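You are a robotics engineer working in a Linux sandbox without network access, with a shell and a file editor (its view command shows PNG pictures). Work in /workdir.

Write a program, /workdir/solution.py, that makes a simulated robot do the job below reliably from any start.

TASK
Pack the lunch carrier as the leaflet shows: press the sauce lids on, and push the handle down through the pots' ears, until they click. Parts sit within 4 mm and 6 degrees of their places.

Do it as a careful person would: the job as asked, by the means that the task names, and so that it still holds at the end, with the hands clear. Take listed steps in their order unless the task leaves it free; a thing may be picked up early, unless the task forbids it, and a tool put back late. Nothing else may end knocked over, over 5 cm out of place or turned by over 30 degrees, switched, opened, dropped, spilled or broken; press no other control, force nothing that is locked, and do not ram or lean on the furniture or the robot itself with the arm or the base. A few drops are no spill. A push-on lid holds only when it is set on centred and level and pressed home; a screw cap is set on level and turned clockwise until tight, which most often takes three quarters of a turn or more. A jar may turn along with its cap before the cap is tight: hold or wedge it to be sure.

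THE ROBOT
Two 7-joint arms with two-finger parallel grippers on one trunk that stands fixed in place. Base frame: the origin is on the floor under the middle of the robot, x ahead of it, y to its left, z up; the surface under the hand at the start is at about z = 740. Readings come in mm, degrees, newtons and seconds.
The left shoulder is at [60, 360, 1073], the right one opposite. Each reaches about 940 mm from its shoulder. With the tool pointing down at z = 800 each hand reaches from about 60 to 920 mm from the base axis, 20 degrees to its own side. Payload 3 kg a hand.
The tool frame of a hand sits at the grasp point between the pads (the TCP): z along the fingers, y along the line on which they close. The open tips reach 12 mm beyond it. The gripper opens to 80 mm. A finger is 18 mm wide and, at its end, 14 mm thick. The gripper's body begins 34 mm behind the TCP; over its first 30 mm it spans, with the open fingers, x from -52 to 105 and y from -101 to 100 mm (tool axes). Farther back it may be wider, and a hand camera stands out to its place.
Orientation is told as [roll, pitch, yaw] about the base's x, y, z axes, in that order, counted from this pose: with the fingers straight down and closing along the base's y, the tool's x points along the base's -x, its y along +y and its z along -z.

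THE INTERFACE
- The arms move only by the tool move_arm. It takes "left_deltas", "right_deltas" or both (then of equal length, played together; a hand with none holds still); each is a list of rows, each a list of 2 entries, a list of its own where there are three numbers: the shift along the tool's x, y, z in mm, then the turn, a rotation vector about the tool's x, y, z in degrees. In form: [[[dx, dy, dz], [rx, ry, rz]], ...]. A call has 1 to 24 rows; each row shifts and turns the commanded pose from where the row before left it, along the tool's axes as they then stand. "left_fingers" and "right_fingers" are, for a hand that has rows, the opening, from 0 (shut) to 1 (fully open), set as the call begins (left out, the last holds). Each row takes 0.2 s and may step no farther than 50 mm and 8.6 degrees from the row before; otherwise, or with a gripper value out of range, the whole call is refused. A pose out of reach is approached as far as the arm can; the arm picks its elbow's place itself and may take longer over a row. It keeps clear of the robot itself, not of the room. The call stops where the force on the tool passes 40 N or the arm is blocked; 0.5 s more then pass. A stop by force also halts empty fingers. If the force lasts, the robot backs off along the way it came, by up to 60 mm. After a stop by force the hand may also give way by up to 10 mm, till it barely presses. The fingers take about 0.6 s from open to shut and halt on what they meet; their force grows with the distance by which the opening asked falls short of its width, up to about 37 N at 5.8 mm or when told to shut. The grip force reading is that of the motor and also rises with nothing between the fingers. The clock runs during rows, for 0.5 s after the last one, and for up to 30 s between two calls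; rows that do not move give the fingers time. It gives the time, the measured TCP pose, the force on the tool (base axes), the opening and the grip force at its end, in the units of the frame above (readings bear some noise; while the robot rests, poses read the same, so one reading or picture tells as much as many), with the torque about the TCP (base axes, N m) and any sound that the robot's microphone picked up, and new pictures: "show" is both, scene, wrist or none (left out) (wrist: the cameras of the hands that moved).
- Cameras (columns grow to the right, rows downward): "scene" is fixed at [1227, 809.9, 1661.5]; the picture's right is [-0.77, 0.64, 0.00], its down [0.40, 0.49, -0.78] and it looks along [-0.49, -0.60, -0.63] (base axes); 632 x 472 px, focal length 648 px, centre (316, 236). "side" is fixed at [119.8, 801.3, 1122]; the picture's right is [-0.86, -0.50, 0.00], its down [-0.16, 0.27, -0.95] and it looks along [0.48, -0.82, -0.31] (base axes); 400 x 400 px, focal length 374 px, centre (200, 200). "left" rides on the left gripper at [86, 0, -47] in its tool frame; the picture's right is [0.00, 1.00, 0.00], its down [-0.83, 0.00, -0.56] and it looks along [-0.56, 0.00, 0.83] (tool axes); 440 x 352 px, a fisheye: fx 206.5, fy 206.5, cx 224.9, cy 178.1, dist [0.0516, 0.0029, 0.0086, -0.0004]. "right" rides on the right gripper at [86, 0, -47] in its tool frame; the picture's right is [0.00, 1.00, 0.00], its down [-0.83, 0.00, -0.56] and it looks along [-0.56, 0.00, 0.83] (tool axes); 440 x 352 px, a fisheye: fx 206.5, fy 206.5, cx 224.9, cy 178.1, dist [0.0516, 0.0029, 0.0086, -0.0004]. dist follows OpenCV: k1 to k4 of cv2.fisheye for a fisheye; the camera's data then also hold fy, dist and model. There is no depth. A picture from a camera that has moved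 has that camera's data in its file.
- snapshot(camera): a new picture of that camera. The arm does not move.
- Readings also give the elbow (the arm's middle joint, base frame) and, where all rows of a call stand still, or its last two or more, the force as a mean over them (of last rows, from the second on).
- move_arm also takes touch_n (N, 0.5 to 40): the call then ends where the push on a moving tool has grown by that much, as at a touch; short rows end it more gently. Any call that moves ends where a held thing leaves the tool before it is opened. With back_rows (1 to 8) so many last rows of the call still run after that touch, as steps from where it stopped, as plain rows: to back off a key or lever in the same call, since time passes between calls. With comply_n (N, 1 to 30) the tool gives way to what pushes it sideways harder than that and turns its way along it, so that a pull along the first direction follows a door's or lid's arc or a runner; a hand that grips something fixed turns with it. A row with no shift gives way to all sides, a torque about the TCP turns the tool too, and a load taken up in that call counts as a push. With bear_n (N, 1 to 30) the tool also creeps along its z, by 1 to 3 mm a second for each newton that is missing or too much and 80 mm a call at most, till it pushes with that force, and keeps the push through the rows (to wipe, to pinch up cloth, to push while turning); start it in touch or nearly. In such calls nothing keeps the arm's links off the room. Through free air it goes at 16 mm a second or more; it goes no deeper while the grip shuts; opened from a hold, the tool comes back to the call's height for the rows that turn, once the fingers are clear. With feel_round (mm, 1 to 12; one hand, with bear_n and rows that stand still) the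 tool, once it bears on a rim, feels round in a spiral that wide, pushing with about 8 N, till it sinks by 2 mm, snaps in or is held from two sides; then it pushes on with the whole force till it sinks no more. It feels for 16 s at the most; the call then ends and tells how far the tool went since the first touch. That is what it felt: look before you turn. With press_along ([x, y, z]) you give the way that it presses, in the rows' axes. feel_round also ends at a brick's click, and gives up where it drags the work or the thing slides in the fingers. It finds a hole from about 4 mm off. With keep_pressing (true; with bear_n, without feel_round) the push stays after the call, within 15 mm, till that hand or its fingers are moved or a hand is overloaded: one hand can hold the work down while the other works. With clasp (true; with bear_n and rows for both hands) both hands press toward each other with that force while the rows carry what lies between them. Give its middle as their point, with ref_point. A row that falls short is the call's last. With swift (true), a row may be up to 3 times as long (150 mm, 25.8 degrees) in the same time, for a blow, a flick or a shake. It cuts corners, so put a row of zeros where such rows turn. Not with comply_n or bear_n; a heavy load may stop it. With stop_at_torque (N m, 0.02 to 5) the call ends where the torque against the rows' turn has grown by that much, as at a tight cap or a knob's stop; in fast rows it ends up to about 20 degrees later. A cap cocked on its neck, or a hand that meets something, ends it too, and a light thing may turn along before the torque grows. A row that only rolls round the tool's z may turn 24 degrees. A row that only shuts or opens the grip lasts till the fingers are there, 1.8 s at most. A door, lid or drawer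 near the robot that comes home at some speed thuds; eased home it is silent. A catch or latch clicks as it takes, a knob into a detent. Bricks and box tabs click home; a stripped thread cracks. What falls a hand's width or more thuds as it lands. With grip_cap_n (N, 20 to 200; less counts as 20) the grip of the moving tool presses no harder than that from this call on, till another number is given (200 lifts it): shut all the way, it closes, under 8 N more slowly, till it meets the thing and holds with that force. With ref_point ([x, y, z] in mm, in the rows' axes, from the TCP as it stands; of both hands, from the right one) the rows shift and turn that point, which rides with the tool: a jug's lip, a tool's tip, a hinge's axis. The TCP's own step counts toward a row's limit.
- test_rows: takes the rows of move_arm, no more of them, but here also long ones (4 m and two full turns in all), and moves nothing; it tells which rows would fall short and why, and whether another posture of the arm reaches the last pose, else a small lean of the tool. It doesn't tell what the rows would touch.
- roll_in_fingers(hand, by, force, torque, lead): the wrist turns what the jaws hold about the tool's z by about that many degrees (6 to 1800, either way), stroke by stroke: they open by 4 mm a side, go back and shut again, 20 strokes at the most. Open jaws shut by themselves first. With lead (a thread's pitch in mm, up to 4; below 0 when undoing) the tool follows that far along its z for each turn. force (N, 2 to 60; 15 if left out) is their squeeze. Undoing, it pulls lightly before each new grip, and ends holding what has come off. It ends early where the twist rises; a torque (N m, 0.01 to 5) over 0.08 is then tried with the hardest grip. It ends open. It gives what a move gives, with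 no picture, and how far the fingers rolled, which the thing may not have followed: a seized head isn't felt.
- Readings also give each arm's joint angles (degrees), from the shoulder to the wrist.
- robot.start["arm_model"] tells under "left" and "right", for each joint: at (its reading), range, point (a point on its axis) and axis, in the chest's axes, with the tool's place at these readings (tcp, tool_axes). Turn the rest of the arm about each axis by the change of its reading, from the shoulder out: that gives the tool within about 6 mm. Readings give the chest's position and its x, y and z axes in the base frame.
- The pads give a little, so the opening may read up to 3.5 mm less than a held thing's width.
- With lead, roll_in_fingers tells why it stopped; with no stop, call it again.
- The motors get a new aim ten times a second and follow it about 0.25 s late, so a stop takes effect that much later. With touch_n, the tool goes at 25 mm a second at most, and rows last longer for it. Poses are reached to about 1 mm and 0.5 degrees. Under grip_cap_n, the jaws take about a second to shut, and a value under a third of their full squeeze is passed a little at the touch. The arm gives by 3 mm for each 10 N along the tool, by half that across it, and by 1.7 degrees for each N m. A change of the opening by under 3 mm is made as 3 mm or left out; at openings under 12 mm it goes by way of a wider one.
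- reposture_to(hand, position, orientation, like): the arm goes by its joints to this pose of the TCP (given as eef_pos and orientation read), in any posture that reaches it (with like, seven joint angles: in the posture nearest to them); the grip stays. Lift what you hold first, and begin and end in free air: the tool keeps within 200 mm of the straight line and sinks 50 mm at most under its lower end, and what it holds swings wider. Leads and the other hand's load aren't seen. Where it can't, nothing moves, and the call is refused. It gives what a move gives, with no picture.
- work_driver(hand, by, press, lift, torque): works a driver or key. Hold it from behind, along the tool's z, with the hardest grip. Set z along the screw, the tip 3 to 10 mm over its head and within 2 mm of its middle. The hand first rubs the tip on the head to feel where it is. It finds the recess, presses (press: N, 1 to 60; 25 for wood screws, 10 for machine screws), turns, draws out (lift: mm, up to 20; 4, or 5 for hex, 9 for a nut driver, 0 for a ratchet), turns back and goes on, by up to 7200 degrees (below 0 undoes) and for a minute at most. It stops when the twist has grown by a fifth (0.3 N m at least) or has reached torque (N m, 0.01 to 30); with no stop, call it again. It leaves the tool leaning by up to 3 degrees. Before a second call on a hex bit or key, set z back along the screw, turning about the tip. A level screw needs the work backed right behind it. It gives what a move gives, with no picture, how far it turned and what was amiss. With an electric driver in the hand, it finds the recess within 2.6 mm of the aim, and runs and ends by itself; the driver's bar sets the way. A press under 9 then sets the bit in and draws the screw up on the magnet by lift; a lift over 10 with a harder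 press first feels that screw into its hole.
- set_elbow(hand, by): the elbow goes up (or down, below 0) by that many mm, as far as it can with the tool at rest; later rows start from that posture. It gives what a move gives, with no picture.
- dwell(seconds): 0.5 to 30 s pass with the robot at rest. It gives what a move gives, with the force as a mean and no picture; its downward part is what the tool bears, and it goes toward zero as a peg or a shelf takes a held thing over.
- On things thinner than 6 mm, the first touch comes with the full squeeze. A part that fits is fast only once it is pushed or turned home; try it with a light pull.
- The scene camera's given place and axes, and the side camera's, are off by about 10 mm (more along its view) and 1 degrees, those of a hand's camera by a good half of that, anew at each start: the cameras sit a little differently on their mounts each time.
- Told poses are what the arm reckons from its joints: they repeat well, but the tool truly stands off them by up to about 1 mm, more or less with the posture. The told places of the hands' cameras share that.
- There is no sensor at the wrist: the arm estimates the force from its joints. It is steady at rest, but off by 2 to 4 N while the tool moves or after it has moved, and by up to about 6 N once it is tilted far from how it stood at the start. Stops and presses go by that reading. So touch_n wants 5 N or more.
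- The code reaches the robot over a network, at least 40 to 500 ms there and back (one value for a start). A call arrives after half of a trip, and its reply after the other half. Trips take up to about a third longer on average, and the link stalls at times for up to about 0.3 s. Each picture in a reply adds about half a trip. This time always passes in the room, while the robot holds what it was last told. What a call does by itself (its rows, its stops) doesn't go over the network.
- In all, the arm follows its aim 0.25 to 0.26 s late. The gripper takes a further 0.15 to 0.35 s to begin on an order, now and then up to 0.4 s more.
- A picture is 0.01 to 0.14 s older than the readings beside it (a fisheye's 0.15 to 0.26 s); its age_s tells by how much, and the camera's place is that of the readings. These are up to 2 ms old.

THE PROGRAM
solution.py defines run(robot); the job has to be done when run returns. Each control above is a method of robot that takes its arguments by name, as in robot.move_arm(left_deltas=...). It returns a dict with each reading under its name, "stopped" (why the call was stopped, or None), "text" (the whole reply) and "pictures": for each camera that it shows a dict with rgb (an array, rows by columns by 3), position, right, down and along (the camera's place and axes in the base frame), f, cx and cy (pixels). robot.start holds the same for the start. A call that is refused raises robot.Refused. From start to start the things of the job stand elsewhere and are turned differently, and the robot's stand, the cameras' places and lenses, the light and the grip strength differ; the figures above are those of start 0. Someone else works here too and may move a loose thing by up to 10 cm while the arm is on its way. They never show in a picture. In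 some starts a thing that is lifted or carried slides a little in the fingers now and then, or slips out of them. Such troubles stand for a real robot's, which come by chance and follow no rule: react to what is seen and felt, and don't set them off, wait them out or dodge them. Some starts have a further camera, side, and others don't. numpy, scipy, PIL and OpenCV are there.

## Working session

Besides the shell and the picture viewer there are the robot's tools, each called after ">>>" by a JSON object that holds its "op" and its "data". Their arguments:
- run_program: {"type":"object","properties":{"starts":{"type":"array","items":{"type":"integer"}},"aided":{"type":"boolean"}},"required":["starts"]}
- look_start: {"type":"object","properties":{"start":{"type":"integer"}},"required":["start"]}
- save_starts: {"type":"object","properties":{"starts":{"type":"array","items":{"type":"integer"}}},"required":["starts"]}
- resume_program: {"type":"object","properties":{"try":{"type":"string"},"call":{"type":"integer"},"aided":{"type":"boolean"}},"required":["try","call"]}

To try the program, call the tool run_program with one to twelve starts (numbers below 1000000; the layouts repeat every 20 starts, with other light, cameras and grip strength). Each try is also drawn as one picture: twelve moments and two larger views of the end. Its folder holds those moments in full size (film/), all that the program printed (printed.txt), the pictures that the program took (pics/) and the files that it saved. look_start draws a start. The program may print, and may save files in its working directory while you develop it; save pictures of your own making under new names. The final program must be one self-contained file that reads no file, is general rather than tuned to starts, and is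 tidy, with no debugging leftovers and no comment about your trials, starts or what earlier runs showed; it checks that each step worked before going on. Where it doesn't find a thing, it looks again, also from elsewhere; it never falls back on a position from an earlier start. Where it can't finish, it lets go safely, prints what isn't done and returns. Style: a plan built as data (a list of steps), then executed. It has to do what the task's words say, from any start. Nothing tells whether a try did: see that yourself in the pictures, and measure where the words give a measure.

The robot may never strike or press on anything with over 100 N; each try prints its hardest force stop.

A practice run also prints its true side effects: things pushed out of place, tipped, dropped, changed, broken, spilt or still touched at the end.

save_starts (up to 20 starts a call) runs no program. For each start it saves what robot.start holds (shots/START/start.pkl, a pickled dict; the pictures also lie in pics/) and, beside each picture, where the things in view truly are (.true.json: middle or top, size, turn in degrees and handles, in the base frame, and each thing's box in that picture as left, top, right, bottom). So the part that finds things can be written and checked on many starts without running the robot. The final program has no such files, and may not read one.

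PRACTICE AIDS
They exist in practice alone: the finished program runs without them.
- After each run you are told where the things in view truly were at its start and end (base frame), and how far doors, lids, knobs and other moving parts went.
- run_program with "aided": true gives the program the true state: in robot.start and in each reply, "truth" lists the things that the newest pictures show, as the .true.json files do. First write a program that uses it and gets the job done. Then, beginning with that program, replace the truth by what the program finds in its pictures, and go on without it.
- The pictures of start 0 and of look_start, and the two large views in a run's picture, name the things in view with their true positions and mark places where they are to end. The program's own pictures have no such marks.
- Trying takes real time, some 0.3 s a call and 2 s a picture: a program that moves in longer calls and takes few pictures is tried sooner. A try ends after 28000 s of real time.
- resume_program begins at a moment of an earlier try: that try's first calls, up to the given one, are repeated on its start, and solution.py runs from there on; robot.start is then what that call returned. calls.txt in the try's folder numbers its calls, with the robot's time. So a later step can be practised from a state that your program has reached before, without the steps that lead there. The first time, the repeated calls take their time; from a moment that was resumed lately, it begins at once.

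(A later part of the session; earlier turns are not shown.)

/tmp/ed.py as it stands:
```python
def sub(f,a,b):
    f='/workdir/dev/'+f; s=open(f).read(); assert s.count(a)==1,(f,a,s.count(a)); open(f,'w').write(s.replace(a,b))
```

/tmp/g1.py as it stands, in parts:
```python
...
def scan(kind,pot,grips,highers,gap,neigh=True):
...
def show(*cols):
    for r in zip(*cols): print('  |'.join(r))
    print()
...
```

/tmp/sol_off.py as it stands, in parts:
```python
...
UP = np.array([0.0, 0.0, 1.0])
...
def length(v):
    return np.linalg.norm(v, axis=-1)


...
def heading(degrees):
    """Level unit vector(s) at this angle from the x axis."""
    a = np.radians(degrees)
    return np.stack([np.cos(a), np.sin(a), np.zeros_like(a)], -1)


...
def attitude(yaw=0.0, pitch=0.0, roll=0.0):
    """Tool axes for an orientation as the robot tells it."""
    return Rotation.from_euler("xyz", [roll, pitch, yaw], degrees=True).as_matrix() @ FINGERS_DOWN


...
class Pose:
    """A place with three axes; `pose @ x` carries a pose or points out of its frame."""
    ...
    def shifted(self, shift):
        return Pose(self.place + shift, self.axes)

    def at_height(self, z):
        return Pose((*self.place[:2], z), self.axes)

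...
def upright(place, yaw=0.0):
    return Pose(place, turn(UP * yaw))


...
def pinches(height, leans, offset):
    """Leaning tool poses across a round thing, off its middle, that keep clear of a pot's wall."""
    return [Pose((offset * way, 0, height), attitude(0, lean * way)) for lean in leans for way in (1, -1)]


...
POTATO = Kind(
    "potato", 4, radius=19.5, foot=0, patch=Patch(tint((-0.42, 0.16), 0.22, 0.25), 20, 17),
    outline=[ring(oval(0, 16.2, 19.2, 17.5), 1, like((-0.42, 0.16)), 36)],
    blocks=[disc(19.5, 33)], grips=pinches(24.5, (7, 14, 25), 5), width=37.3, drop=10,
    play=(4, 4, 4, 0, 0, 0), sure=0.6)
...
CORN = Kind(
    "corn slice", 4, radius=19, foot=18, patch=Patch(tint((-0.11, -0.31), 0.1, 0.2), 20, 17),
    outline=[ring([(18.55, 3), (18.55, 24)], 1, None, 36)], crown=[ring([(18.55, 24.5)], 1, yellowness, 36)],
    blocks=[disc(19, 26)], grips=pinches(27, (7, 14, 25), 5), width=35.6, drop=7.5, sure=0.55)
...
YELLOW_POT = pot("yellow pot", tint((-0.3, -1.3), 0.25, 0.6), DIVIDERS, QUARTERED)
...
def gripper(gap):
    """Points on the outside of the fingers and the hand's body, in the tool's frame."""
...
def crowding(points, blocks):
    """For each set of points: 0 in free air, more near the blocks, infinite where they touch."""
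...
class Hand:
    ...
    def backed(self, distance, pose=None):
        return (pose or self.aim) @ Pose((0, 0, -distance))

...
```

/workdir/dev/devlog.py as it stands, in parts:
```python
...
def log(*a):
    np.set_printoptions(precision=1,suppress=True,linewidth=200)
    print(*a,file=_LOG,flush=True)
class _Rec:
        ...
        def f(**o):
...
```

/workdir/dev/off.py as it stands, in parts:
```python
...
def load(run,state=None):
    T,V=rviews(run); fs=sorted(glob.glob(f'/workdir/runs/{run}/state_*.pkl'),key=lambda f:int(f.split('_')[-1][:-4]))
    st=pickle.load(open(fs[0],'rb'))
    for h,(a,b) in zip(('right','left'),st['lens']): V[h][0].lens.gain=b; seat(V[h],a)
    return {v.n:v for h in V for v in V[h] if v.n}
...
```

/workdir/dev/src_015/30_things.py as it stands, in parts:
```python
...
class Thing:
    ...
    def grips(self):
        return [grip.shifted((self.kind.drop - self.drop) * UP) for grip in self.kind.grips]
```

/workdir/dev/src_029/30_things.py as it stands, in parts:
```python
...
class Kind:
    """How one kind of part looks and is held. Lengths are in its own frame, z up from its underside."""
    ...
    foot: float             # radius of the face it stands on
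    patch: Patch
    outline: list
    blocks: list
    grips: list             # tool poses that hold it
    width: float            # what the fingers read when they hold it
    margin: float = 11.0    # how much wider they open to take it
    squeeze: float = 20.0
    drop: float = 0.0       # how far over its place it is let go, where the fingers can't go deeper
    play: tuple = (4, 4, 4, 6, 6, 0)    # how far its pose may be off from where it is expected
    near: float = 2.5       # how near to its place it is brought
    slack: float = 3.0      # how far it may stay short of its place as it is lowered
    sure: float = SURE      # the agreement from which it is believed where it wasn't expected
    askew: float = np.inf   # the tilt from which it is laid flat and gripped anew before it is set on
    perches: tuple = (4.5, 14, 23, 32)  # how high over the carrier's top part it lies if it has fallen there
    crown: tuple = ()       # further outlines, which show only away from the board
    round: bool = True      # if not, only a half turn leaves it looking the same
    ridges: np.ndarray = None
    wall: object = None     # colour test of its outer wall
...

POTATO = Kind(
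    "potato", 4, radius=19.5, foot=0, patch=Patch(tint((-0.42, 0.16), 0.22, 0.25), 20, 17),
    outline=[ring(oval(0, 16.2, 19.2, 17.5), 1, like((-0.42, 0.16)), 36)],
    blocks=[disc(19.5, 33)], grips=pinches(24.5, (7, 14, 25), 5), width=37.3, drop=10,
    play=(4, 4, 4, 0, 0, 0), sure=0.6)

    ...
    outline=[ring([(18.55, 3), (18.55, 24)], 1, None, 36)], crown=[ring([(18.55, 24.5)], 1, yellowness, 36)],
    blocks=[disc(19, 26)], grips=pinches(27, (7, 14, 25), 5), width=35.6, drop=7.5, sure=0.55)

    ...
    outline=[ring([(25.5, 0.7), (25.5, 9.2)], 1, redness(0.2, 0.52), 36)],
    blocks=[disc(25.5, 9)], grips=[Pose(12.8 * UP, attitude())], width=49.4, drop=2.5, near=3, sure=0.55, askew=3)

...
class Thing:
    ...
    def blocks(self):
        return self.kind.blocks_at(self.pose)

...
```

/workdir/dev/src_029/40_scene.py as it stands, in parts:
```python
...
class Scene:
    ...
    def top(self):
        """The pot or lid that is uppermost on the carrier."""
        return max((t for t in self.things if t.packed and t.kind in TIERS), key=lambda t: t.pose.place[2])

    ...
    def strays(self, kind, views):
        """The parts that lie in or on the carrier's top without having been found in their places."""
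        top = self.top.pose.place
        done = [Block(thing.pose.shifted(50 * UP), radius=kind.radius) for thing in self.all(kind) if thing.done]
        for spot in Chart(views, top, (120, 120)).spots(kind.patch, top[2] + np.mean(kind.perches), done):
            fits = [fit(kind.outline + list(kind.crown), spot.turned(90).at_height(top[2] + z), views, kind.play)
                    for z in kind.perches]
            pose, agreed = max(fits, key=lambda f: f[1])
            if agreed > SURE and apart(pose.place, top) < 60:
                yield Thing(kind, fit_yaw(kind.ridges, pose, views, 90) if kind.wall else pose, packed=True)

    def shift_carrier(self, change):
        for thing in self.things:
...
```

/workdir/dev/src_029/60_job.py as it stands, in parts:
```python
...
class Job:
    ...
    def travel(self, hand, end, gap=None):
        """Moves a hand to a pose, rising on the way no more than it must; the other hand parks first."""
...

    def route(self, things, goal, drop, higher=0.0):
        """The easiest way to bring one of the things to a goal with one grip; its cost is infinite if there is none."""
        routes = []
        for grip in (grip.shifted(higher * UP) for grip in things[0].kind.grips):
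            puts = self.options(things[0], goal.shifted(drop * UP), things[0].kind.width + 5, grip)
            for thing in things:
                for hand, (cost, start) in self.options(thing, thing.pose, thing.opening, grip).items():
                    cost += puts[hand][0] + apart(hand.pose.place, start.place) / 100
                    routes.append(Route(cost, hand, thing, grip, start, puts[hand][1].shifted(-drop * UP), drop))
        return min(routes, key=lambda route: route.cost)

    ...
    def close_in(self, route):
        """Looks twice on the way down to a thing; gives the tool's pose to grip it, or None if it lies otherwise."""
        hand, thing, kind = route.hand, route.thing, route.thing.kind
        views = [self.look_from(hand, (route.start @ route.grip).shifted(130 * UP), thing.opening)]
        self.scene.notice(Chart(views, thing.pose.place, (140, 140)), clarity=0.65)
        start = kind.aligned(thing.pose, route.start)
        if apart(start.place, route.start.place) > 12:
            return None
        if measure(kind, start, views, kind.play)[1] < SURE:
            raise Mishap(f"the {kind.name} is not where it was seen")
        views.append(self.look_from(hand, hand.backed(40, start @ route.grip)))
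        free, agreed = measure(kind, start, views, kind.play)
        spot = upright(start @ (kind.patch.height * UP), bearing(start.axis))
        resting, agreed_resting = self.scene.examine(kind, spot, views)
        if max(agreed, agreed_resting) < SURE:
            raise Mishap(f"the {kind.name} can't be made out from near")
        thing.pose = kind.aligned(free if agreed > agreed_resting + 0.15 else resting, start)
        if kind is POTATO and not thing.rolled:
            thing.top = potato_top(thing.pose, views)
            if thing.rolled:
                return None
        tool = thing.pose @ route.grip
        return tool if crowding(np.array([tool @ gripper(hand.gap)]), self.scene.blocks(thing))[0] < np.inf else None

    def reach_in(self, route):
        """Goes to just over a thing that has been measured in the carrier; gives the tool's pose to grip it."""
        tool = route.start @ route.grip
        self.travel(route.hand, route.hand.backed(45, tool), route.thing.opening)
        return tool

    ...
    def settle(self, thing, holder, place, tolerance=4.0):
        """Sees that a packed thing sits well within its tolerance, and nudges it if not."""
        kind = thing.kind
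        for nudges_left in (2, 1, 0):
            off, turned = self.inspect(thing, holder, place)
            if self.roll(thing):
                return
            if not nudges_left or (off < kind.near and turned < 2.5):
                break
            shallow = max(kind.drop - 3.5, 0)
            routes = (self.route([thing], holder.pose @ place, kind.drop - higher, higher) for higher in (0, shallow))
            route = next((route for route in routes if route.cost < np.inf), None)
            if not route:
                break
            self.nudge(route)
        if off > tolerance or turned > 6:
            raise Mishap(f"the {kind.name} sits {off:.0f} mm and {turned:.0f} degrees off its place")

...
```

View /workdir/v/a.png

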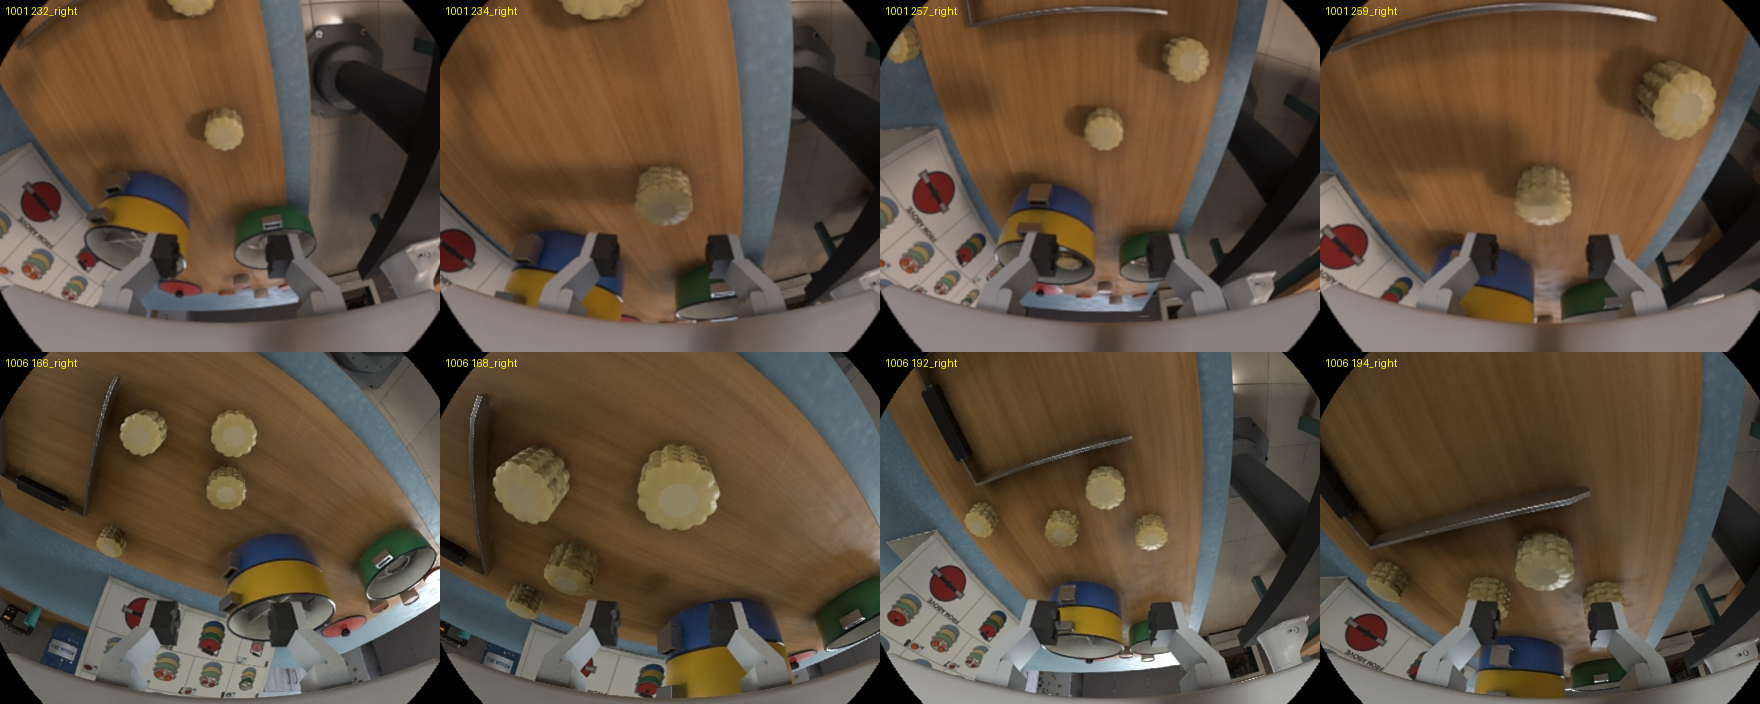

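```bash
cd /workdir/dev; sed -i '/^for kind in (CORN,POTATO):/,$d' /tmp/g1.py; cat >> /tmp/g1.py <<'E'
for kind in (CORN,POTATO):
    sh=kind.drop-3.5; z=kind.grips[0].place[2]
    show(*[scan(kind,YELLOW_POT,kind.grips,(sh,sh+1.5),kind.width+m) for m in (6,9,11)])
    show(*[scan(kind,YELLOW_POT,kind.grips+pinches(z+1,(14,),8.5),(sh,sh+1.5),kind.width+m) for m in (6,9,11)])
E
python3 /tmp/g1.py; grep -h "TAG nudge.*potato" -A9 ../runs/029_start911/log.txt ../runs/029_start915/log.txt | cut -c1-170
```

```text
    .  1.2  1.2  2.0  2.0  1.7    .  |    .  1.2  1.2  2.0  2.0  1.1    .  |    .  1.2  1.2  2.0  1.8  0.4    .
  1.2  1.3  2.0  2.0  2.0  1.8  1.1  |  1.2  1.2  2.0  2.0  2.0  1.1  0.8  |  1.2  1.2  2.0  2.0  2.0  0.4  0.5
  1.2  2.0  2.0  2.0  2.0  1.9  0.3  |  1.2  2.0  2.0  2.0  2.0  1.0 -0.7  |  1.2  2.0  2.0  2.0  2.0  0.3 -0.8
  2.0  2.0  2.0  2.0  2.0  1.9 -0.1  |  2.0  2.0  2.0  2.0  2.0  0.8 -1.0  |  2.0  2.0  2.0  2.0  2.0  0.2 -0.4
  2.0  2.0  2.0  2.0  2.0  1.8 -0.2  |  2.0  2.0  2.0  2.0  2.0  0.8  0.1  |  1.8  2.0  2.0  2.0  2.0  0.1  1.0
  1.7  1.8  1.9  1.9  1.8  1.6    .  |  1.1  1.1  1.0  0.8  0.8  0.6    .  |  0.4  0.4  0.3  0.2  0.1  1.1    .
    .  1.1  0.3 -0.1 -0.2    .    .  |    .  0.8 -0.7 -1.0  0.1    .    .  |    .  0.5 -0.8 -0.4  1.0    .    .

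    .  1.2  1.2  2.0  2.1  2.2    .  |    .  1.2  1.2  2.0  2.0  2.2    .  |    .  1.2  1.2  2.0  2.1  2.2    .
  1.2  1.3  2.0  2.0  2.2  2.2  2.2  |  1.2  1.2  2.0  2.0  2.2  2.2  1.6  |  1.2  1.2  2.0  2.1  2.2  2.2  0.9
  1.2  2.0  2.2  2.2  2.2  2.2  2.2  |  1.2  2.0  2.1  2.2  2.2  2.2  1.6  |  1.2  2.0  2.0  2.2  2.2  2.2  0.9
  2.0  2.0  2.2  2.2  2.2  2.2  2.2  |  2.0  2.0  2.2  2.2  2.2  2.2  1.5  |  2.0  2.1  2.2  2.2  2.2  2.2  0.8
  2.1  2.2  2.2  2.2  2.2  2.2  2.2  |  2.0  2.2  2.2  2.2  2.2  2.2  1.4  |  2.1  2.2  2.2  2.2  2.2  2.2  1.0
  2.2  2.2  2.2  2.2  2.2  2.2    .  |  2.2  2.2  2.2  2.2  2.2  2.2    .  |  2.2  2.2  2.2  2.2  2.2  2.2    .
    .  2.2  2.2  2.2  2.2    .    .  |    .  1.6  1.6  1.5  1.4    .    .  |    .  0.9  0.9  0.8  1.0    .    .

    .  0.4  0.0  1.2  2.0  1.2    .  |    . -0.3  0.1  1.2  1.9  0.5    .  |    . -0.2  0.2  1.2  1.2 -0.2    .
  0.4  0.2  1.2  2.0  2.0  1.2 -0.4  | -0.3  0.2  1.2  2.0  2.0  0.5 -0.9  | -0.2  0.2  1.2  2.0  1.3 -0.2 -1.0
  0.0  1.2  2.0  2.0  2.0  1.3 -0.3  |  0.1  1.2  2.0  2.0  2.0  0.4 -0.9  |  0.2  1.2  2.0  2.0  1.5 -0.2 -0.9
  1.2  2.0  2.0  2.0  2.0  1.3 -0.7  |  1.2  2.0  2.0  2.0  2.0  0.3 -0.5  |  1.2  2.0  2.0  2.0  1.5 -0.3  0.5
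  2.0  2.0  2.0  2.0  2.0  1.2 -0.6  |  1.9  2.0  2.0  2.0  2.0  0.2  0.9  |  1.2  1.3  1.5  1.5  1.5  0.5  1.9
  1.2  1.2  1.3  1.3  1.2  1.1    .  |  0.5  0.5  0.4  0.3  0.2  0.9    .  | -0.2 -0.2 -0.2 -0.3  0.5  1.9    .
    . -0.4 -0.3 -0.7 -0.6    .    .  |    . -0.9 -0.9 -0.5  0.9    .    .  |    . -1.0 -0.9  0.5  1.9    .    .

    .  0.4  0.0  1.2  2.0  1.2    .  |    . -0.3  0.1  1.2  1.9  0.8    .  |    . -0.2  0.2  1.2  1.2  0.8    .
  0.4  0.2  1.2  2.0  2.0  2.2  2.1  | -0.3  0.2  1.2  2.0  2.0  2.2  1.0  | -0.2  0.2  1.2  2.0  1.3  2.2  0.3
  0.0  1.2  2.0  2.0  2.2  2.2  2.0  |  0.1  1.2  2.0  2.0  2.2  2.2  1.0  |  0.2  1.2  2.0  2.0  2.2  2.2  0.3
  1.2  2.0  2.0  2.2  2.2  2.2  1.9  |  1.2  2.0  2.0  2.2  2.2  2.2  0.9  |  1.2  2.0  2.0  2.2  2.2  2.2  0.5
  2.0  2.0  2.2  2.2  2.2  2.2  1.8  |  1.9  2.0  2.2  2.2  2.2  2.2  0.9  |  1.2  1.3  2.2  2.2  2.2  2.2  1.9
  1.2  2.2  2.2  2.2  2.2  2.2    .  |  0.8  2.2  2.2  2.2  2.2  2.2    .  |  0.8  2.2  2.2  2.2  2.2  2.0    .
    .  2.1  2.0  1.9  1.8    .    .  |    .  1.0  1.0  0.9  0.9    .    .  |    .  0.3  0.3  0.5  1.9    .    .

TAG nudge right cost 102 potato[ 669.5 -227.9  752.5]y135.0t0.1 pick [ 666.  -224.4  783.5]rpy[  0.   7. 135.] put [ 664.  -222.8  783.5]rpy[  0.   7. 135.]
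   #99 r t232 n2  {'fingers': 0.54} [662.1, -220.2, 827.7] [0.3, 6.6, 135.0] F [0.4, 0.2, 0.1] g 42.8 0.1
   #100 r t234 n6  {'touch_n': 10} [664.4, -223.1, 802.8] [0.2, 6.8, 134.9] F [0.0, 0.5, -0.3] g 42.8 0.2
   #101 r t236 n7  {'touch_n': 7} [665.9, -224.7, 783.2] [0.2, 6.8, 134.9] F [-0.4, -0.4, 0.9] g 42.8 0.2
   #102 r t239 n5  {'grip_cap_n': 20.0, 'fingers': 0.0} [666.0, -224.8, 783.1] [0.2, 6.8, 134.9] F [-0.6, -0.5, 0.9] g 36.1 17.6
   #103 r t240 n2   [664.4, -223.0, 785.8] [0.2, 6.8, 134.9] F [0.7, 0.3, 0.0] g 36.1 18.3
   #104 r t241 n1  {'touch_n': 7} [664.5, -222.8, 783.2] [0.2, 6.8, 134.9] F [0.2, 0.3, -0.5] g 36.1 17.3
   #105 r t243 n5  {'fingers': 0.53} [664.5, -223.0, 783.0] [0.2, 6.8, 134.9] F [-0.1, 0.4, 0.2] g 42.0 0.1
   #106 r t245 n7   [660.8, -219.3, 828.0] [0.2, 6.8, 134.9] F [0.6, -1.1, -0.7] g 42.0 0.0
NUDGED
--
TAG nudge right cost 103 potato[610.2 -21.5 752.1]y135.0t0.1 pick [613.7 -25.1 783.1]rpy[ -0.  -7. 135.] put [615.8 -27.  783.1]rpy[ -0.  -7. 135.]
   #57 r t132 n7  {'fingers': 0.54} [617.4, -28.6, 828.3] [-0.1, -7.0, 135.0] F [1.0, 0.8, 0.4] g 42.1 0.1
   #58 r t134 n6  {'touch_n': 10} [615.5, -27.3, 802.8] [0.0, -6.9, 135.0] F [-1.0, -0.9, 0.5] g 42.1 0.1
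   #59 r t137 n7  {'touch_n': 7} [613.9, -25.5, 783.1] [0.0, -6.9, 135.0] F [1.5, 0.2, 1.7] g 42.1 0.0
   #60 r t139 n5  {'grip_cap_n': 20.0, 'fingers': 0.0} [613.7, -25.5, 783.1] [0.0, -6.9, 135.0] F [1.0, 0.6, 1.0] g 36.6 17.4
   #61 r t140 n2   [615.6, -26.7, 785.8] [0.0, -6.9, 135.0] F [0.4, 0.3, 0.0] g 36.6 16.6
   #62 r t141 n1  {'touch_n': 7} [615.8, -26.9, 783.0] [0.0, -6.9, 135.0] F [0.0, -0.4, 0.7] g 36.6 17.1
   #63 r t143 n5  {'fingers': 0.53} [615.8, -26.9, 783.0] [0.0, -6.9, 135.0] F [0.6, -0.4, 0.5] g 42.6 0.0
   #64 r t145 n6   [620.1, -30.8, 828.3] [0.0, -6.9, 135.0] F [-0.6, 0.4, -0.3] g 42.6 0.1
NUDGED
```

```bash
cd /workdir/dev; cp -r src src_030; cat /tmp/ed.py; cat > /tmp/e1.py <<'E'
import sys; sys.path.insert(0,'/tmp')
from ed import sub
T='src/30_things.py'; S='src/40_scene.py'; J='src/60_job.py'
sub(T,'''    drop: float = 0.0       # how far over its place it is let go, where the fingers can't go deeper
''','''    drop: float = 0.0       # how far over its place it is let go, where the fingers can't go deeper
    shallow: tuple = ()     # lists of ever shallower grips, by which it is moved where it sits that deep
''')
sub(T,'''POTATO = Kind(
''','''OVER_DIVIDERS = (pinches(31, (7, 14, 25), 5), pinches(32, (14,), 8.5) + pinches(32.5, (7,), 5))

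POTATO = Kind(
''')
sub(T,"width=37.3, drop=10,\n","width=37.3, drop=10, shallow=OVER_DIVIDERS,\n")
sub(T,"width=35.6, drop=7.5, sure=0.55)","width=35.6, drop=7.5, shallow=OVER_DIVIDERS, sure=0.55)")
sub(T,"Pose(12.8 * UP, attitude())","Pose(13.6 * UP, attitude())")
sub(S,'''            pose, agreed = max(fits, key=lambda f: f[1])
            if agreed''','''            pose, agreed = max(fits, key=lambda f: f[1])
            seated = upright(pose.place, pose.yaw).at_height(top[2] + kind.perches[0])
            if length(pose.place - seated.place) < 2.5 and pose.tilt < 5:
                pose = seated
            if agreed''')
sub(J,'''    def route(self, things, goal, drop, higher=0.0):''','''    def has_room(self, thing, tool, gap):
        return crowding(np.array([tool @ gripper(gap)]), self.scene.blocks(thing))[0] < np.inf

    def route(self, things, goal, drop, grips=None):''')
sub(J,"        for grip in (grip.shifted(higher * UP) for grip in things[0].kind.grips):","        for grip in grips or things[0].kind.grips:")
sub(J,"        return tool if crowding(np.array([tool @ gripper(hand.gap)]), self.scene.blocks(thing))[0] < np.inf else None","        return tool if self.has_room(thing, tool, hand.gap) else None")
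sub(J,'''        """Goes to just over a thing that has been measured in the carrier; gives the tool's pose to grip it."""
        tool = route.start @ route.grip
        self.travel(route.hand, route.hand.backed(45, tool), route.thing.opening)
''','''        """Goes over a thing in the carrier, as wide open as there is room for; gives the tool's pose to grip it."""
        thing, tool = route.thing, route.start @ route.grip
        wider = next((more for more in (5, 3) if self.has_room(thing, tool, thing.opening + more + 1.5)), 0)
        self.travel(route.hand, route.hand.backed(45, tool), thing.opening + wider)
''')
sub(J,'''            shallow = max(kind.drop - 3.5, 0)
            routes = (self.route([thing], holder.pose @ place, kind.drop - higher, higher) for higher in (0, shallow))
''','''            ways = [(kind.drop, kind.grips)] + [(3.5, grips) for grips in kind.shallow]
            routes = (self.route([thing], holder.pose @ place, *way) for way in ways)
''')
E
python3 /tmp/e1.py; cat > stress.py <<'E'


import random as _rnd
_wd=Job.work_down
def _off_down(s,hand,end,drop):
    if hand.load.kind in (POTATO,CORN):
        d=_rnd.uniform(3.2,4.6)*heading(_rnd.uniform(0,360)); log('TAG inject',np.round(d,1)); end=end.shifted(d)
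    return _wd(s,hand,end,drop)
Job.work_down=_off_down
PLAN=PLAN[:3]
E
./mk.sh devlog.py stress.py; awk 'length>120' src/*.py; cat mock.py | head -30
```

```text
def sub(f,a,b):
    f='/workdir/dev/'+f; s=open(f).read(); assert s.count(a)==1,(f,a,s.count(a)); open(f,'w').write(s.replace(a,b))
# mock.py layouts : run the job on an ideal robot, with perception patched out
import sys,os,pickle,time,numpy as np, camlib
os.chdir('/tmp')
G={}; exec(compile(open('/workdir/solution.py').read(),'/workdir/solution.py','exec'),G); globals().update({k:v for k,v in G.items() if k not in('print','__name__')})
NM={BLUE_POT:'blue',YELLOW_POT:'yellow',GREEN_POT:'green',RED_LID:'red',POTATO:'potato',CORN:'corn',CUP:'chilli',SAUCE_LID:'cup lid'}
PIC=pickle.load(open('/workdir/shots/0/start.pkl','rb'))['pictures']['right']
def scene_of(s):
    T=camlib.truth(s); y0=[t for t in T if 'yellow' in t['name']][0]['centre'][1]-175
    sc=Scene(Pose((600,y0,748)),upright((819,-42,740),2) if s==2 else Pose((830,y0,740)))
    for k,n in NM.items():
        for t in T:
            if n in t['name']:
                p=upright(vec(*t['centre'][:2],t['centre'][2]-t['size'][2]/2),0 if k.round else t['yaw'])
                if t['tilt'] and k is not POTATO:
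                    c=vec(*t['centre']); st=4*np.eye(3); o=unit(sc.board.beside(c+st)-sc.board.beside(c-st)); R=turn(np.cross(UP,o)*t['tilt']); p=Pose(c-R[:,2]*t['size'][2]/2,R)
                if k is POTATO: p=Pose(vec(*t['centre'])-16.4*UP)
                sc.things.append(Thing(k,p,k is BLUE_POT,k is BLUE_POT))
    sc.things.append(Thing(HANDLE,Pose((681,y0-335,756),LYING))); return sc
class R:
    class Refused(Exception): pass
    def __init__(s):
        s.P={'left':Pose((480,520,1040),attitude()),'right':Pose((480,-520,1040),attitude())}; s.g={'left':80,'right':80}; s.t=0; s.n=0; s.start=s.rep(); s.worst=[]
    def rep(s,**k):
        r={'t':s.t,'chest position':[0,0,1073],'stopped':None,'text':'','pictures':{},**k}
        for h,p in s.P.items():
            r[h+'_eef_pos']=p.place.tolist(); r[h+'_orientation']=Rotation.from_matrix(p.axes@FINGERS_DOWN).as_euler('xyz',degrees=True).round(2).tolist()
            r[h+'_finger_gap']=s.g[h]; r[h+'_grasp_force']=20; r[h+'_force']=[0,0,0]; r[h+'_joint angles']=[0]*7
            A=p.axes; r['pictures'][h]=dict(PIC,position=p@vec(86,0,-47),right=A@vec(0,1,0),down=A@vec(-.83,0,-.56),along=A@vec(-.56,0,.83))
        return r
    def move_arm(s,**k):
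```

>>> {"op": "run_program", "data": {"starts": [1100,1103,1105,1108,1111,1112,1114,1116], "aided": true}}

```text
start 1100: the program ran to its end; ended at 653 s after 328 calls; force stops 0; side effects: none; picture: runs/034_start1100/film.png
truly, at the start (base frame, mm): blue carrier pot middle [640.0, -50.0, 773.0], turned -90.0 degrees; yellow carrier pot middle [683.0, 125.0, 773.0], turned -90.0 degrees; green carrier pot middle [522.0, 125.0, 773.0], turned -90.0 degrees; red carrier lid middle [727.0, 352.0, 763.0], turned 135.0 degrees; boiled potato middle [747.0, -168.0, 764.0], turned 87.0 degrees; corn cob slice middle [560.0, -175.0, 761.0], turned -90.0 degrees; boiled potato middle [821.0, -339.0, 756.0], turned 177.0 degrees; corn cob slice middle [738.0, -222.0, 761.0], turned 3.0 degrees; boiled potato middle [647.0, -175.0, 764.0], turned 10.0 degrees; corn cob slice middle [488.0, -175.0, 761.0], turned -90.0 degrees; boiled potato middle [468.0, -329.0, 764.0], turned 87.0 degrees; corn cob slice middle [488.0, -243.0, 761.0], turned -90.0 degrees; chilli sauce cup middle [560.0, 335.0, 762.0], turned -90.0 degrees; chilli sauce cup middle [560.0, 260.0, 762.0], turned -90.0 degrees; sauce cup lid middle [492.0, 397.0, 749.0], turned 92.0 degrees; sauce cup lid middle [449.0, 247.0, 752.0], turned -78.0 degrees
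truly, at the end (base frame, mm): blue carrier pot middle [639.0, -50.0, 773.0], turned -90.0 degrees; yellow carrier pot middle [638.0, -48.0, 818.0], turned -90.0 degrees; green carrier pot middle [522.0, 125.0, 773.0], turned -90.0 degrees; red carrier lid middle [727.0, 352.0, 763.0], turned 135.0 degrees; boiled potato middle [667.0, -23.0, 769.0], turned 41.0 degrees; corn cob slice middle [611.0, -21.0, 811.0], turned 15.0 degrees; boiled potato middle [665.0, -78.0, 769.0], turned -85.0 degrees; corn cob slice middle [666.0, -75.0, 811.0], turned 19.0 degrees; boiled potato middle [613.0, -23.0, 769.0], turned 54.0 degrees; corn cob slice middle [666.0, -22.0, 811.0], turned -165.0 degrees; boiled potato middle [612.0, -77.0, 769.0], turned 117.0 degrees; corn cob slice middle [611.0, -75.0, 811.0], turned -74.0 degrees; chilli sauce cup middle [560.0, 335.0, 762.0], turned -90.0 degrees; chilli sauce cup middle [560.0, 260.0, 762.0], turned -90.0 degrees; sauce cup lid middle [492.0, 397.0, 749.0], turned 92.0 degrees; sauce cup lid middle [449.0, 247.0, 752.0], turned -78.0 degrees
The lunch carrier is packed.

start 1103: the program ran to its end; ended at 520 s after 278 calls; force stops 0; side effects: none; picture: runs/034_start1103/film.png
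truly, at the start (base frame, mm): blue carrier pot middle [640.0, -100.0, 773.0], turned -90.0 degrees; yellow carrier pot middle [683.0, 75.0, 773.0], turned -90.0 degrees; green carrier pot middle [470.0, -44.0, 773.0], turned -69.0 degrees; red carrier lid middle [748.0, 314.0, 763.0], turned 178.0 degrees; boiled potato middle [718.0, -226.0, 764.0], turned -90.0 degrees; corn cob slice middle [560.0, -225.0, 761.0], turned -90.0 degrees; boiled potato middle [718.0, -294.0, 764.0], turned -40.0 degrees; corn cob slice middle [649.0, -302.0, 761.0], turned -10.0 degrees; boiled potato middle [647.0, -225.0, 764.0], turned 10.0 degrees; corn cob slice middle [488.0, -225.0, 761.0], turned -90.0 degrees; boiled potato middle [805.0, -379.0, 756.0], turned 154.0 degrees; corn cob slice middle [555.0, -312.0, 761.0], turned -28.0 degrees; chilli sauce cup middle [458.0, 343.0, 758.0], turned 43.0 degrees; chilli sauce cup middle [556.0, 272.0, 762.0], turned -28.0 degrees; sauce cup lid middle [521.0, 103.0, 752.0], turned 145.0 degrees; sauce cup lid middle [485.0, 210.0, 752.0], turned -90.0 degrees
truly, at the end (base frame, mm): blue carrier pot middle [640.0, -98.0, 773.0], turned -90.0 degrees; yellow carrier pot middle [641.0, -97.0, 818.0], turned -90.0 degrees; green carrier pot middle [470.0, -44.0, 773.0], turned -69.0 degrees; red carrier lid middle [748.0, 314.0, 763.0], turned 178.0 degrees; boiled potato middle [613.0, -126.0, 769.0], turned 180.0 degrees; corn cob slice middle [614.0, -70.0, 811.0], turned 15.0 degrees; boiled potato middle [668.0, -125.0, 769.0], turned 20.0 degrees; corn cob slice middle [669.0, -124.0, 811.0], turned 20.0 degrees; boiled potato middle [668.0, -72.0, 769.0], turned -36.0 degrees; corn cob slice middle [668.0, -70.0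, 811.0], turned -165.0 degrees; boiled potato middle [612.0, -72.0, 769.0], turned -71.0 degrees; corn cob slice middle [613.0, -123.0, 811.0], turned -42.0 degrees; chilli sauce cup middle [458.0, 344.0, 758.0], turned 43.0 degrees; chilli sauce cup middle [556.0, 272.0, 762.0], turned -28.0 degrees; sauce cup lid middle [521.0, 103.0, 752.0], turned 145.0 degrees; sauce cup lid middle [485.0, 210.0, 752.0], turned -90.0 degrees
The lunch carrier is packed.

start 1105: the program ran to its end; ended at 665 s after 317 calls; force stops 0; side effects: none; picture: runs/034_start1105/film.png
truly, at the start (base frame, mm): blue carrier pot middle [640.0, -150.0, 773.0], turned -90.0 degrees; yellow carrier pot middle [683.0, 25.0, 773.0], turned -90.0 degrees; green carrier pot middle [522.0, 25.0, 773.0], turned -90.0 degrees; red carrier lid middle [709.0, 261.0, 763.0], turned 79.0 degrees; boiled potato middle [822.0, -418.0, 756.0], turned 61.0 degrees; corn cob slice middle [560.0, -275.0, 761.0], turned -90.0 degrees; boiled potato middle [718.0, -343.0, 764.0], turned -40.0 degrees; corn cob slice middle [497.0, -334.0, 761.0], turned 28.0 degrees; boiled potato middle [647.0, -275.0, 764.0], turned 10.0 degrees; corn cob slice middle [494.0, -248.0, 761.0], turned 14.0 degrees; boiled potato middle [565.0, -331.0, 764.0], turned 88.0 degrees; corn cob slice middle [467.0, -444.0, 761.0], turned -114.0 degrees; chilli sauce cup middle [553.0, 299.0, 754.0], turned 54.0 degrees; chilli sauce cup middle [560.0, 160.0, 762.0], turned -90.0 degrees; sauce cup lid middle [472.0, 260.0, 752.0], turned 18.0 degrees; sauce cup lid middle [485.0, 160.0, 752.0], turned -90.0 degrees
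truly, at the end (base frame, mm): blue carrier pot middle [634.0, -151.0, 773.0], turned -89.0 degrees; yellow carrier pot middle [634.0, -151.0, 818.0], turned -89.0 degrees; green carrier pot middle [522.0, 25.0, 773.0], turned -90.0 degrees; red carrier lid middle [709.0, 261.0, 763.0], turned 79.0 degrees; boiled potato middle [662.0, -178.0, 769.0], turned -29.0 degrees; corn cob slice middle [606.0, -124.0, 811.0], turned -29.0 degrees; boiled potato middle [609.0, -178.0, 769.0], turned -9.0 degrees; corn cob slice middle [607.0, -178.0, 811.0], turned 60.0 degrees; boiled potato middle [662.0, -123.0, 769.0], turned -34.0 degrees; corn cob slice middle [660.0, -123.0, 811.0], turned -23.0 degrees; boiled potato middle [609.0, -122.0, 769.0], turned 104.0 degrees; corn cob slice middle [661.0, -178.0, 811.0], turned 21.0 degrees; chilli sauce cup middle [553.0, 299.0, 754.0], turned 54.0 degrees; chilli sauce cup middle [560.0, 160.0, 762.0], turned -90.0 degrees; sauce cup lid middle [472.0, 260.0, 752.0], turned 18.0 degrees; sauce cup lid middle [485.0, 160.0, 752.0], turned -90.0 degrees
a potato into each quarter of the blue pot: the fingers missed the potato
The lunch carrier is packed.

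start 1108: the program ran to its end; ended at 607 s after 312 calls; force stops 0; side effects: none; picture: runs/034_start1108/film.png
truly, at the start (base frame, mm): blue carrier pot middle [642.0, -269.0, 773.0], turned -90.0 degrees; yellow carrier pot middle [684.0, -93.0, 773.0], turned -90.0 degrees; green carrier pot middle [523.0, -95.0, 773.0], turned -90.0 degrees; red carrier lid middle [733.0, 157.0, 763.0], turned -47.0 degrees; boiled potato middle [785.0, -578.0, 756.0], turned 69.0 degrees; corn cob slice middle [563.0, -394.0, 761.0], turned -90.0 degrees; boiled potato middle [698.0, -479.0, 764.0], turned 116.0 degrees; corn cob slice middle [727.0, -392.0, 761.0], turned 64.0 degrees; boiled potato middle [531.0, -239.0, 764.0], turned 81.0 degrees; corn cob slice middle [491.0, -395.0, 761.0], turned -90.0 degrees; boiled potato middle [631.0, -465.0, 764.0], turned 39.0 degrees; corn cob slice middle [473.0, -504.0, 761.0], turned 179.0 degrees; chilli sauce cup middle [559.0, 116.0, 762.0], turned -90.0 degrees; chilli sauce cup middle [560.0, 41.0, 762.0], turned -90.0 degrees; sauce cup lid middle [477.0, 179.0, 749.0], turned 42.0 degrees; sauce cup lid middle [484.0, 86.0, 752.0], turned 132.0 degrees
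truly, at the end (base frame, mm): blue carrier pot middle [651.0, -271.0, 773.0], turned -92.0 degrees; yellow carrier pot middle [650.0, -271.0, 818.0], turned -92.0 degrees; green carrier pot middle [523.0, -95.0, 773.0], turned -90.0 degrees; red carrier lid middle [733.0, 157.0, 763.0], turned -47.0 degrees; boiled potato middle [624.0, -243.0, 769.0], turned -172.0 degrees; corn cob slice middle [625.0, -243.0, 811.0], turned 13.0 degrees; boiled potato middle [622.0, -296.0, 769.0], turned 68.0 degrees; corn cob slice middle [677.0, -300.0, 811.0], turned 61.0 degrees; boiled potato middle [676.0, -244.0, 769.0], turned 95.0 degrees; corn cob slice middle [622.0, -297.0, 811.0], turned -48.0 degrees; boiled potato middle [676.0, -297.0, 769.0], turned -8.0 degrees; corn cob slice middle [678.0, -246.0, 811.0], turned 117.0 degrees; chilli sauce cup middle [559.0, 116.0, 762.0], turned -90.0 degrees; chilli sauce cup middle [560.0, 41.0, 762.0], turned -90.0 degrees; sauce cup lid middle [477.0, 179.0, 749.0], turned 42.0 degrees; sauce cup lid middle [484.0, 86.0, 752.0], turned 132.0 degrees
a corn slice into each quarter of the yellow pot: the right hand did not arrive: stopped in row 6 (right hand): the held thing left the tool; the commanded pose is now the measured one
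The lunch carrier is packed.

start 1111: the program ran to its end; ended at 834 s after 385 calls; force stops 0; side effects: none; picture: runs/034_start1111/film.png
truly, at the start (base frame, mm): blue carrier pot middle [640.0, -200.0, 773.0], turned -90.0 degrees; yellow carrier pot middle [683.0, -25.0, 773.0], turned -90.0 degrees; green carrier pot middle [522.0, -25.0, 773.0], turned -90.0 degrees; red carrier lid middle [754.0, 202.0, 763.0], turned -117.0 degrees; boiled potato middle [818.0, -463.0, 756.0], turned -31.0 degrees; corn cob slice middle [576.0, -355.0, 761.0], turned -82.0 degrees; boiled potato middle [582.0, -419.0, 764.0], turned -62.0 degrees; corn cob slice middle [470.0, -511.0, 761.0], turned -129.0 degrees; boiled potato middle [647.0, -325.0, 764.0], turned 10.0 degrees; corn cob slice middle [488.0, -325.0, 761.0], turned -90.0 degrees; boiled potato middle [646.0, -393.0, 764.0], turned 60.0 degrees; corn cob slice middle [461.0, -433.0, 761.0], turned 103.0 degrees; chilli sauce cup middle [560.0, 185.0, 762.0], turned -90.0 degrees; chilli sauce cup middle [560.0, 110.0, 762.0], turned -90.0 degrees; sauce cup lid middle [485.0, 185.0, 752.0], turned -90.0 degrees; sauce cup lid middle [485.0, 110.0, 752.0], turned -90.0 degrees
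truly, at the end (base frame, mm): blue carrier pot middle [644.0, -204.0, 773.0], turned -90.0 degrees; yellow carrier pot middle [642.0, -204.0, 818.0], turned -90.0 degrees; green carrier pot middle [522.0, -25.0, 773.0], turned -90.0 degrees; red carrier lid middle [754.0, 202.0, 763.0], turned -117.0 degrees; boiled potato middle [670.0, -231.0, 769.0], turned 155.0 degrees; corn cob slice middle [615.0, -178.0, 811.0], turned -23.0 degrees; boiled potato middle [618.0, -177.0, 769.0], turned 14.0 degrees; corn cob slice middle [616.0, -232.0, 811.0], turned -84.0 degrees; boiled potato middle [672.0, -176.0, 769.0], turned -5.0 degrees; corn cob slice middle [669.0, -180.0, 811.0], turned -161.0 degrees; boiled potato middle [618.0, -232.0, 769.0], turned 19.0 degrees; corn cob slice middle [669.0, -232.0, 811.0], turned -121.0 degrees; chilli sauce cup middle [560.0, 185.0, 762.0], turned -90.0 degrees; chilli sauce cup middle [560.0, 110.0, 762.0], turned -90.0 degrees; sauce cup lid middle [485.0, 185.0, 752.0], turned -90.0 degrees; sauce cup lid middle [485.0, 110.0, 752.0], turned -90.0 degrees
a potato into each quarter of the blue pot: the right hand did not arrive: stopped in row 3 (right hand): the held thing left the tool; the commanded pose is now the measured one
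a potato into each quarter of the blue pot: the fingers missed the potato
The lunch carrier is packed.

start 1112: the program ran to its end; ended at 634 s after 276 calls; force stops 0; side effects: none; picture: runs/034_start1112/film.png
truly, at the start (base frame, mm): blue carrier pot middle [640.0, -50.0, 773.0], turned -90.0 degrees; yellow carrier pot middle [683.0, 125.0, 773.0], turned -90.0 degrees; green carrier pot middle [522.0, 125.0, 773.0], turned -90.0 degrees; red carrier lid middle [751.0, 317.0, 763.0], turned 174.0 degrees; boiled potato middle [731.0, -172.0, 764.0], turned 95.0 degrees; corn cob slice middle [560.0, -175.0, 761.0], turned -90.0 degrees; boiled potato middle [756.0, -333.0, 764.0], turned -119.0 degrees; corn cob slice middle [560.0, -243.0, 761.0], turned -90.0 degrees; boiled potato middle [647.0, -175.0, 764.0], turned 10.0 degrees; corn cob slice middle [463.0, -201.0, 761.0], turned 37.0 degrees; boiled potato middle [688.0, -243.0, 764.0], turned -84.0 degrees; corn cob slice middle [465.0, -318.0, 761.0], turned 142.0 degrees; chilli sauce cup middle [569.0, 392.0, 759.0], turned -63.0 degrees; chilli sauce cup middle [604.0, 262.0, 762.0], turned 58.0 degrees; sauce cup lid middle [490.0, 350.0, 752.0], turned 152.0 degrees; sauce cup lid middle [436.0, 260.0, 751.0], turned -104.0 degrees
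truly, at the end (base frame, mm): blue carrier pot middle [638.0, -49.0, 773.0], turned -91.0 degrees; yellow carrier pot middle [638.0, -48.0, 818.0], turned -90.0 degrees; green carrier pot middle [522.0, 125.0, 773.0], turned -90.0 degrees; red carrier lid middle [751.0, 317.0, 763.0], turned 174.0 degrees; boiled potato middle [613.0, -76.0, 769.0], turned 6.0 degrees; corn cob slice middle [611.0, -21.0, 811.0], turned -16.0 degrees; boiled potato middle [664.0, -78.0, 769.0], turned -105.0 degrees; corn cob slice middle [665.0, -22.0, 811.0], turned -121.0 degrees; boiled potato middle [666.0, -23.0, 769.0], turned -35.0 degrees; corn cob slice middle [611.0, -75.0, 811.0], turned 52.0 degrees; boiled potato middle [611.0, -23.0, 769.0], turned -10.0 degrees; corn cob slice middle [665.0, -75.0, 811.0], turned -97.0 degrees; chilli sauce cup middle [569.0, 392.0, 759.0], turned -63.0 degrees; chilli sauce cup middle [604.0, 262.0, 762.0], turned 58.0 degrees; sauce cup lid middle [490.0, 350.0, 752.0], turned 152.0 degrees; sauce cup lid middle [436.0, 260.0, 751.0], turned -104.0 degrees
The lunch carrier is packed.

start 1114: the program ran to its end; ended at 586 s after 293 calls; force stops 0; side effects: none; picture: runs/034_start1114/film.png
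truly, at the start (base frame, mm): blue carrier pot middle [585.0, -46.0, 773.0], turned -178.0 degrees; yellow carrier pot middle [683.0, 125.0, 773.0], turned -90.0 degrees; green carrier pot middle [522.0, 125.0, 773.0], turned -90.0 degrees; red carrier lid middle [762.0, 328.0, 763.0], turned 102.0 degrees; boiled potato middle [718.0, -176.0, 764.0], turned -90.0 degrees; corn cob slice middle [461.0, -332.0, 761.0], turned 29.0 degrees; boiled potato middle [753.0, -291.0, 764.0], turned 50.0 degrees; corn cob slice middle [584.0, -239.0, 761.0], turned 169.0 degrees; boiled potato middle [647.0, -175.0, 764.0], turned 10.0 degrees; corn cob slice middle [488.0, -175.0, 761.0], turned -90.0 degrees; boiled potato middle [646.0, -243.0, 764.0], turned 60.0 degrees; corn cob slice middle [508.0, -262.0, 761.0], turned -176.0 degrees; chilli sauce cup middle [635.0, 351.0, 762.0], turned 81.0 degrees; chilli sauce cup middle [560.0, 260.0, 762.0], turned -90.0 degrees; sauce cup lid middle [447.0, 376.0, 750.0], turned -133.0 degrees; sauce cup lid middle [466.0, 253.0, 752.0], turned 96.0 degrees
truly, at the end (base frame, mm): blue carrier pot middle [587.0, -43.0, 773.0], turned -178.0 degrees; yellow carrier pot middle [588.0, -42.0, 818.0], turned -179.0 degrees; green carrier pot middle [522.0, 125.0, 773.0], turned -90.0 degrees; red carrier lid middle [762.0, 328.0, 763.0], turned 102.0 degrees; boiled potato middle [559.0, -18.0, 769.0], turned 47.0 degrees; corn cob slice middle [561.0, -69.0, 811.0], turned 61.0 degrees; boiled potato middle [562.0, -74.0, 769.0], turned -39.0 degrees; corn cob slice middle [614.0, -15.0, 811.0], turned 155.0 degrees; boiled potato middle [614.0, -70.0, 769.0], turned 26.0 degrees; corn cob slice middle [615.0, -69.0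, 811.0], turned 1.0 degrees; boiled potato middle [613.0, -15.0, 769.0], turned 77.0 degrees; corn cob slice middle [560.0, -16.0, 811.0], turned -145.0 degrees; chilli sauce cup middle [635.0, 351.0, 762.0], turned 81.0 degrees; chilli sauce cup middle [560.0, 260.0, 762.0], turned -90.0 degrees; sauce cup lid middle [447.0, 376.0, 750.0], turned -133.0 degrees; sauce cup lid middle [466.0, 253.0, 752.0], turned 96.0 degrees
a corn slice into each quarter of the yellow pot: the right hand did not arrive: stopped in row 4 (right hand): the held thing left the tool; the commanded pose is now the measured one
The lunch carrier is packed.

start 1116: the program ran to its end; ended at 534 s after 288 calls; force stops 0; side effects: none; picture: runs/034_start1116/film.png
truly, at the start (base frame, mm): blue carrier pot middle [640.0, -50.0, 773.0], turned -90.0 degrees; yellow carrier pot middle [683.0, 125.0, 773.0], turned -90.0 degrees; green carrier pot middle [481.0, 96.0, 773.0], turned -84.0 degrees; red carrier lid middle [770.0, 352.0, 762.0], turned 3.0 degrees; boiled potato middle [718.0, -176.0, 764.0], turned -90.0 degrees; corn cob slice middle [558.0, -273.0, 761.0], turned 116.0 degrees; boiled potato middle [734.0, -303.0, 764.0], turned 140.0 degrees; corn cob slice middle [463.0, -327.0, 761.0], turned 59.0 degrees; boiled potato middle [647.0, -175.0, 764.0], turned 10.0 degrees; corn cob slice middle [488.0, -175.0, 761.0], turned -90.0 degrees; boiled potato middle [624.0, -264.0, 764.0], turned -178.0 degrees; corn cob slice middle [488.0, -243.0, 761.0], turned -90.0 degrees; chilli sauce cup middle [555.0, 369.0, 762.0], turned 87.0 degrees; chilli sauce cup middle [507.0, 249.0, 762.0], turned -5.0 degrees; sauce cup lid middle [635.0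, 258.0, 752.0], turned -131.0 degrees; sauce cup lid middle [428.0, -68.0, 750.0], turned -108.0 degrees
truly, at the end (base frame, mm): blue carrier pot middle [648.0, -50.0, 773.0], turned -93.0 degrees; yellow carrier pot middle [647.0, -50.0, 818.0], turned -94.0 degrees; green carrier pot middle [481.0, 96.0, 773.0], turned -84.0 degrees; red carrier lid middle [770.0, 352.0, 762.0], turned 3.0 degrees; boiled potato middle [619.0, -75.0, 769.0], turned 177.0 degrees; corn cob slice middle [676.0, -26.0, 811.0], turned 67.0 degrees; boiled potato middle [622.0, -22.0, 769.0], turned -103.0 degrees; corn cob slice middle [671.0, -80.0, 811.0], turned 176.0 degrees; boiled potato middle [675.0, -23.0, 769.0], turned -40.0 degrees; corn cob slice middle [621.0, -22.0, 811.0], turned -78.0 degrees; boiled potato middle [672.0, -80.0, 769.0], turned -106.0 degrees; corn cob slice middle [620.0, -77.0, 811.0], turned -78.0 degrees; chilli sauce cup middle [555.0, 369.0, 762.0], turned 87.0 degrees; chilli sauce cup middle [507.0, 249.0, 762.0], turned -5.0 degrees; sauce cup lid middle [635.0, 258.0, 752.0], turned -131.0 degrees; sauce cup lid middle [428.0, -68.0, 750.0], turned -108.0 degrees
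The lunch carrier is packed.
```

```bash
cd /workdir; python3 dev/x_nu.py 034 | grep -v "NUDGED" ; python3 dev/x_nu.py 034 | grep NUDGED | awk '{k=$5; b=$(NF-3); a=$(NF-1); n[k]++; if(b>mb[k])mb[k]=b; if(a>ma[k])ma[k]=a; s[k]+=a} END{for(k in n) print k,n[k],"max before",mb[k],"max after",ma[k],"mean after",s[k]/n[k]}'; python3 dev/x_fin.py 034; grep -h "TAG nudge" runs/034*/log.txt | grep -v pot\\[ | sed 's/.*cost [0-9]* \([a-z]*\).*pick \[.* \([0-9.]*\) *\]rpy\[ *[-0-9.]* *\([-0-9.]*\).*put.*/\1 \2 \3/' | awk '{print $1, int($2+0.5), ($3<0?-$3:$3)}' | sort | uniq -c
```

```text
('corn slice', False) 32 hold rms 1.00 max 1.8; err rms 3.98 max 5.2 >2.5: 31
('potato', False) 32 hold rms 1.09 max 2.1; err rms 4.03 max 6.8 >2.5: 31
034_start1111 right cost 99 potato 6.8 -> 6.6 e tool; the commanded pose is now the measured one
potato 34 max before 6.6 max after 6.1 mean after 1.27647
corn 31 max before 5.2 max after 2.0 mean after 0.66129
34_start1105 boiled 3.5
34_start1114 boiled 3.2
boiled 32 rms 1.64 >2.5: 4 >3: 3 >3.5: 0 max 3.5
yellow 8 rms 1.41 >2.5: 0 >3: 0 >3.5: 0 max 2.2
corn 32 rms 1.12 >2.5: 2 >3: 0 >3.5: 0 max 3.0
     11 corn 828 7
     13 corn 828 7.
      4 corn 829 7
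      3 corn 829 7.
     15 potato 783 7
     12 potato 783 7.
      1 potato 784 14.
      4 potato 784 7
      3 potato 784 7.
```

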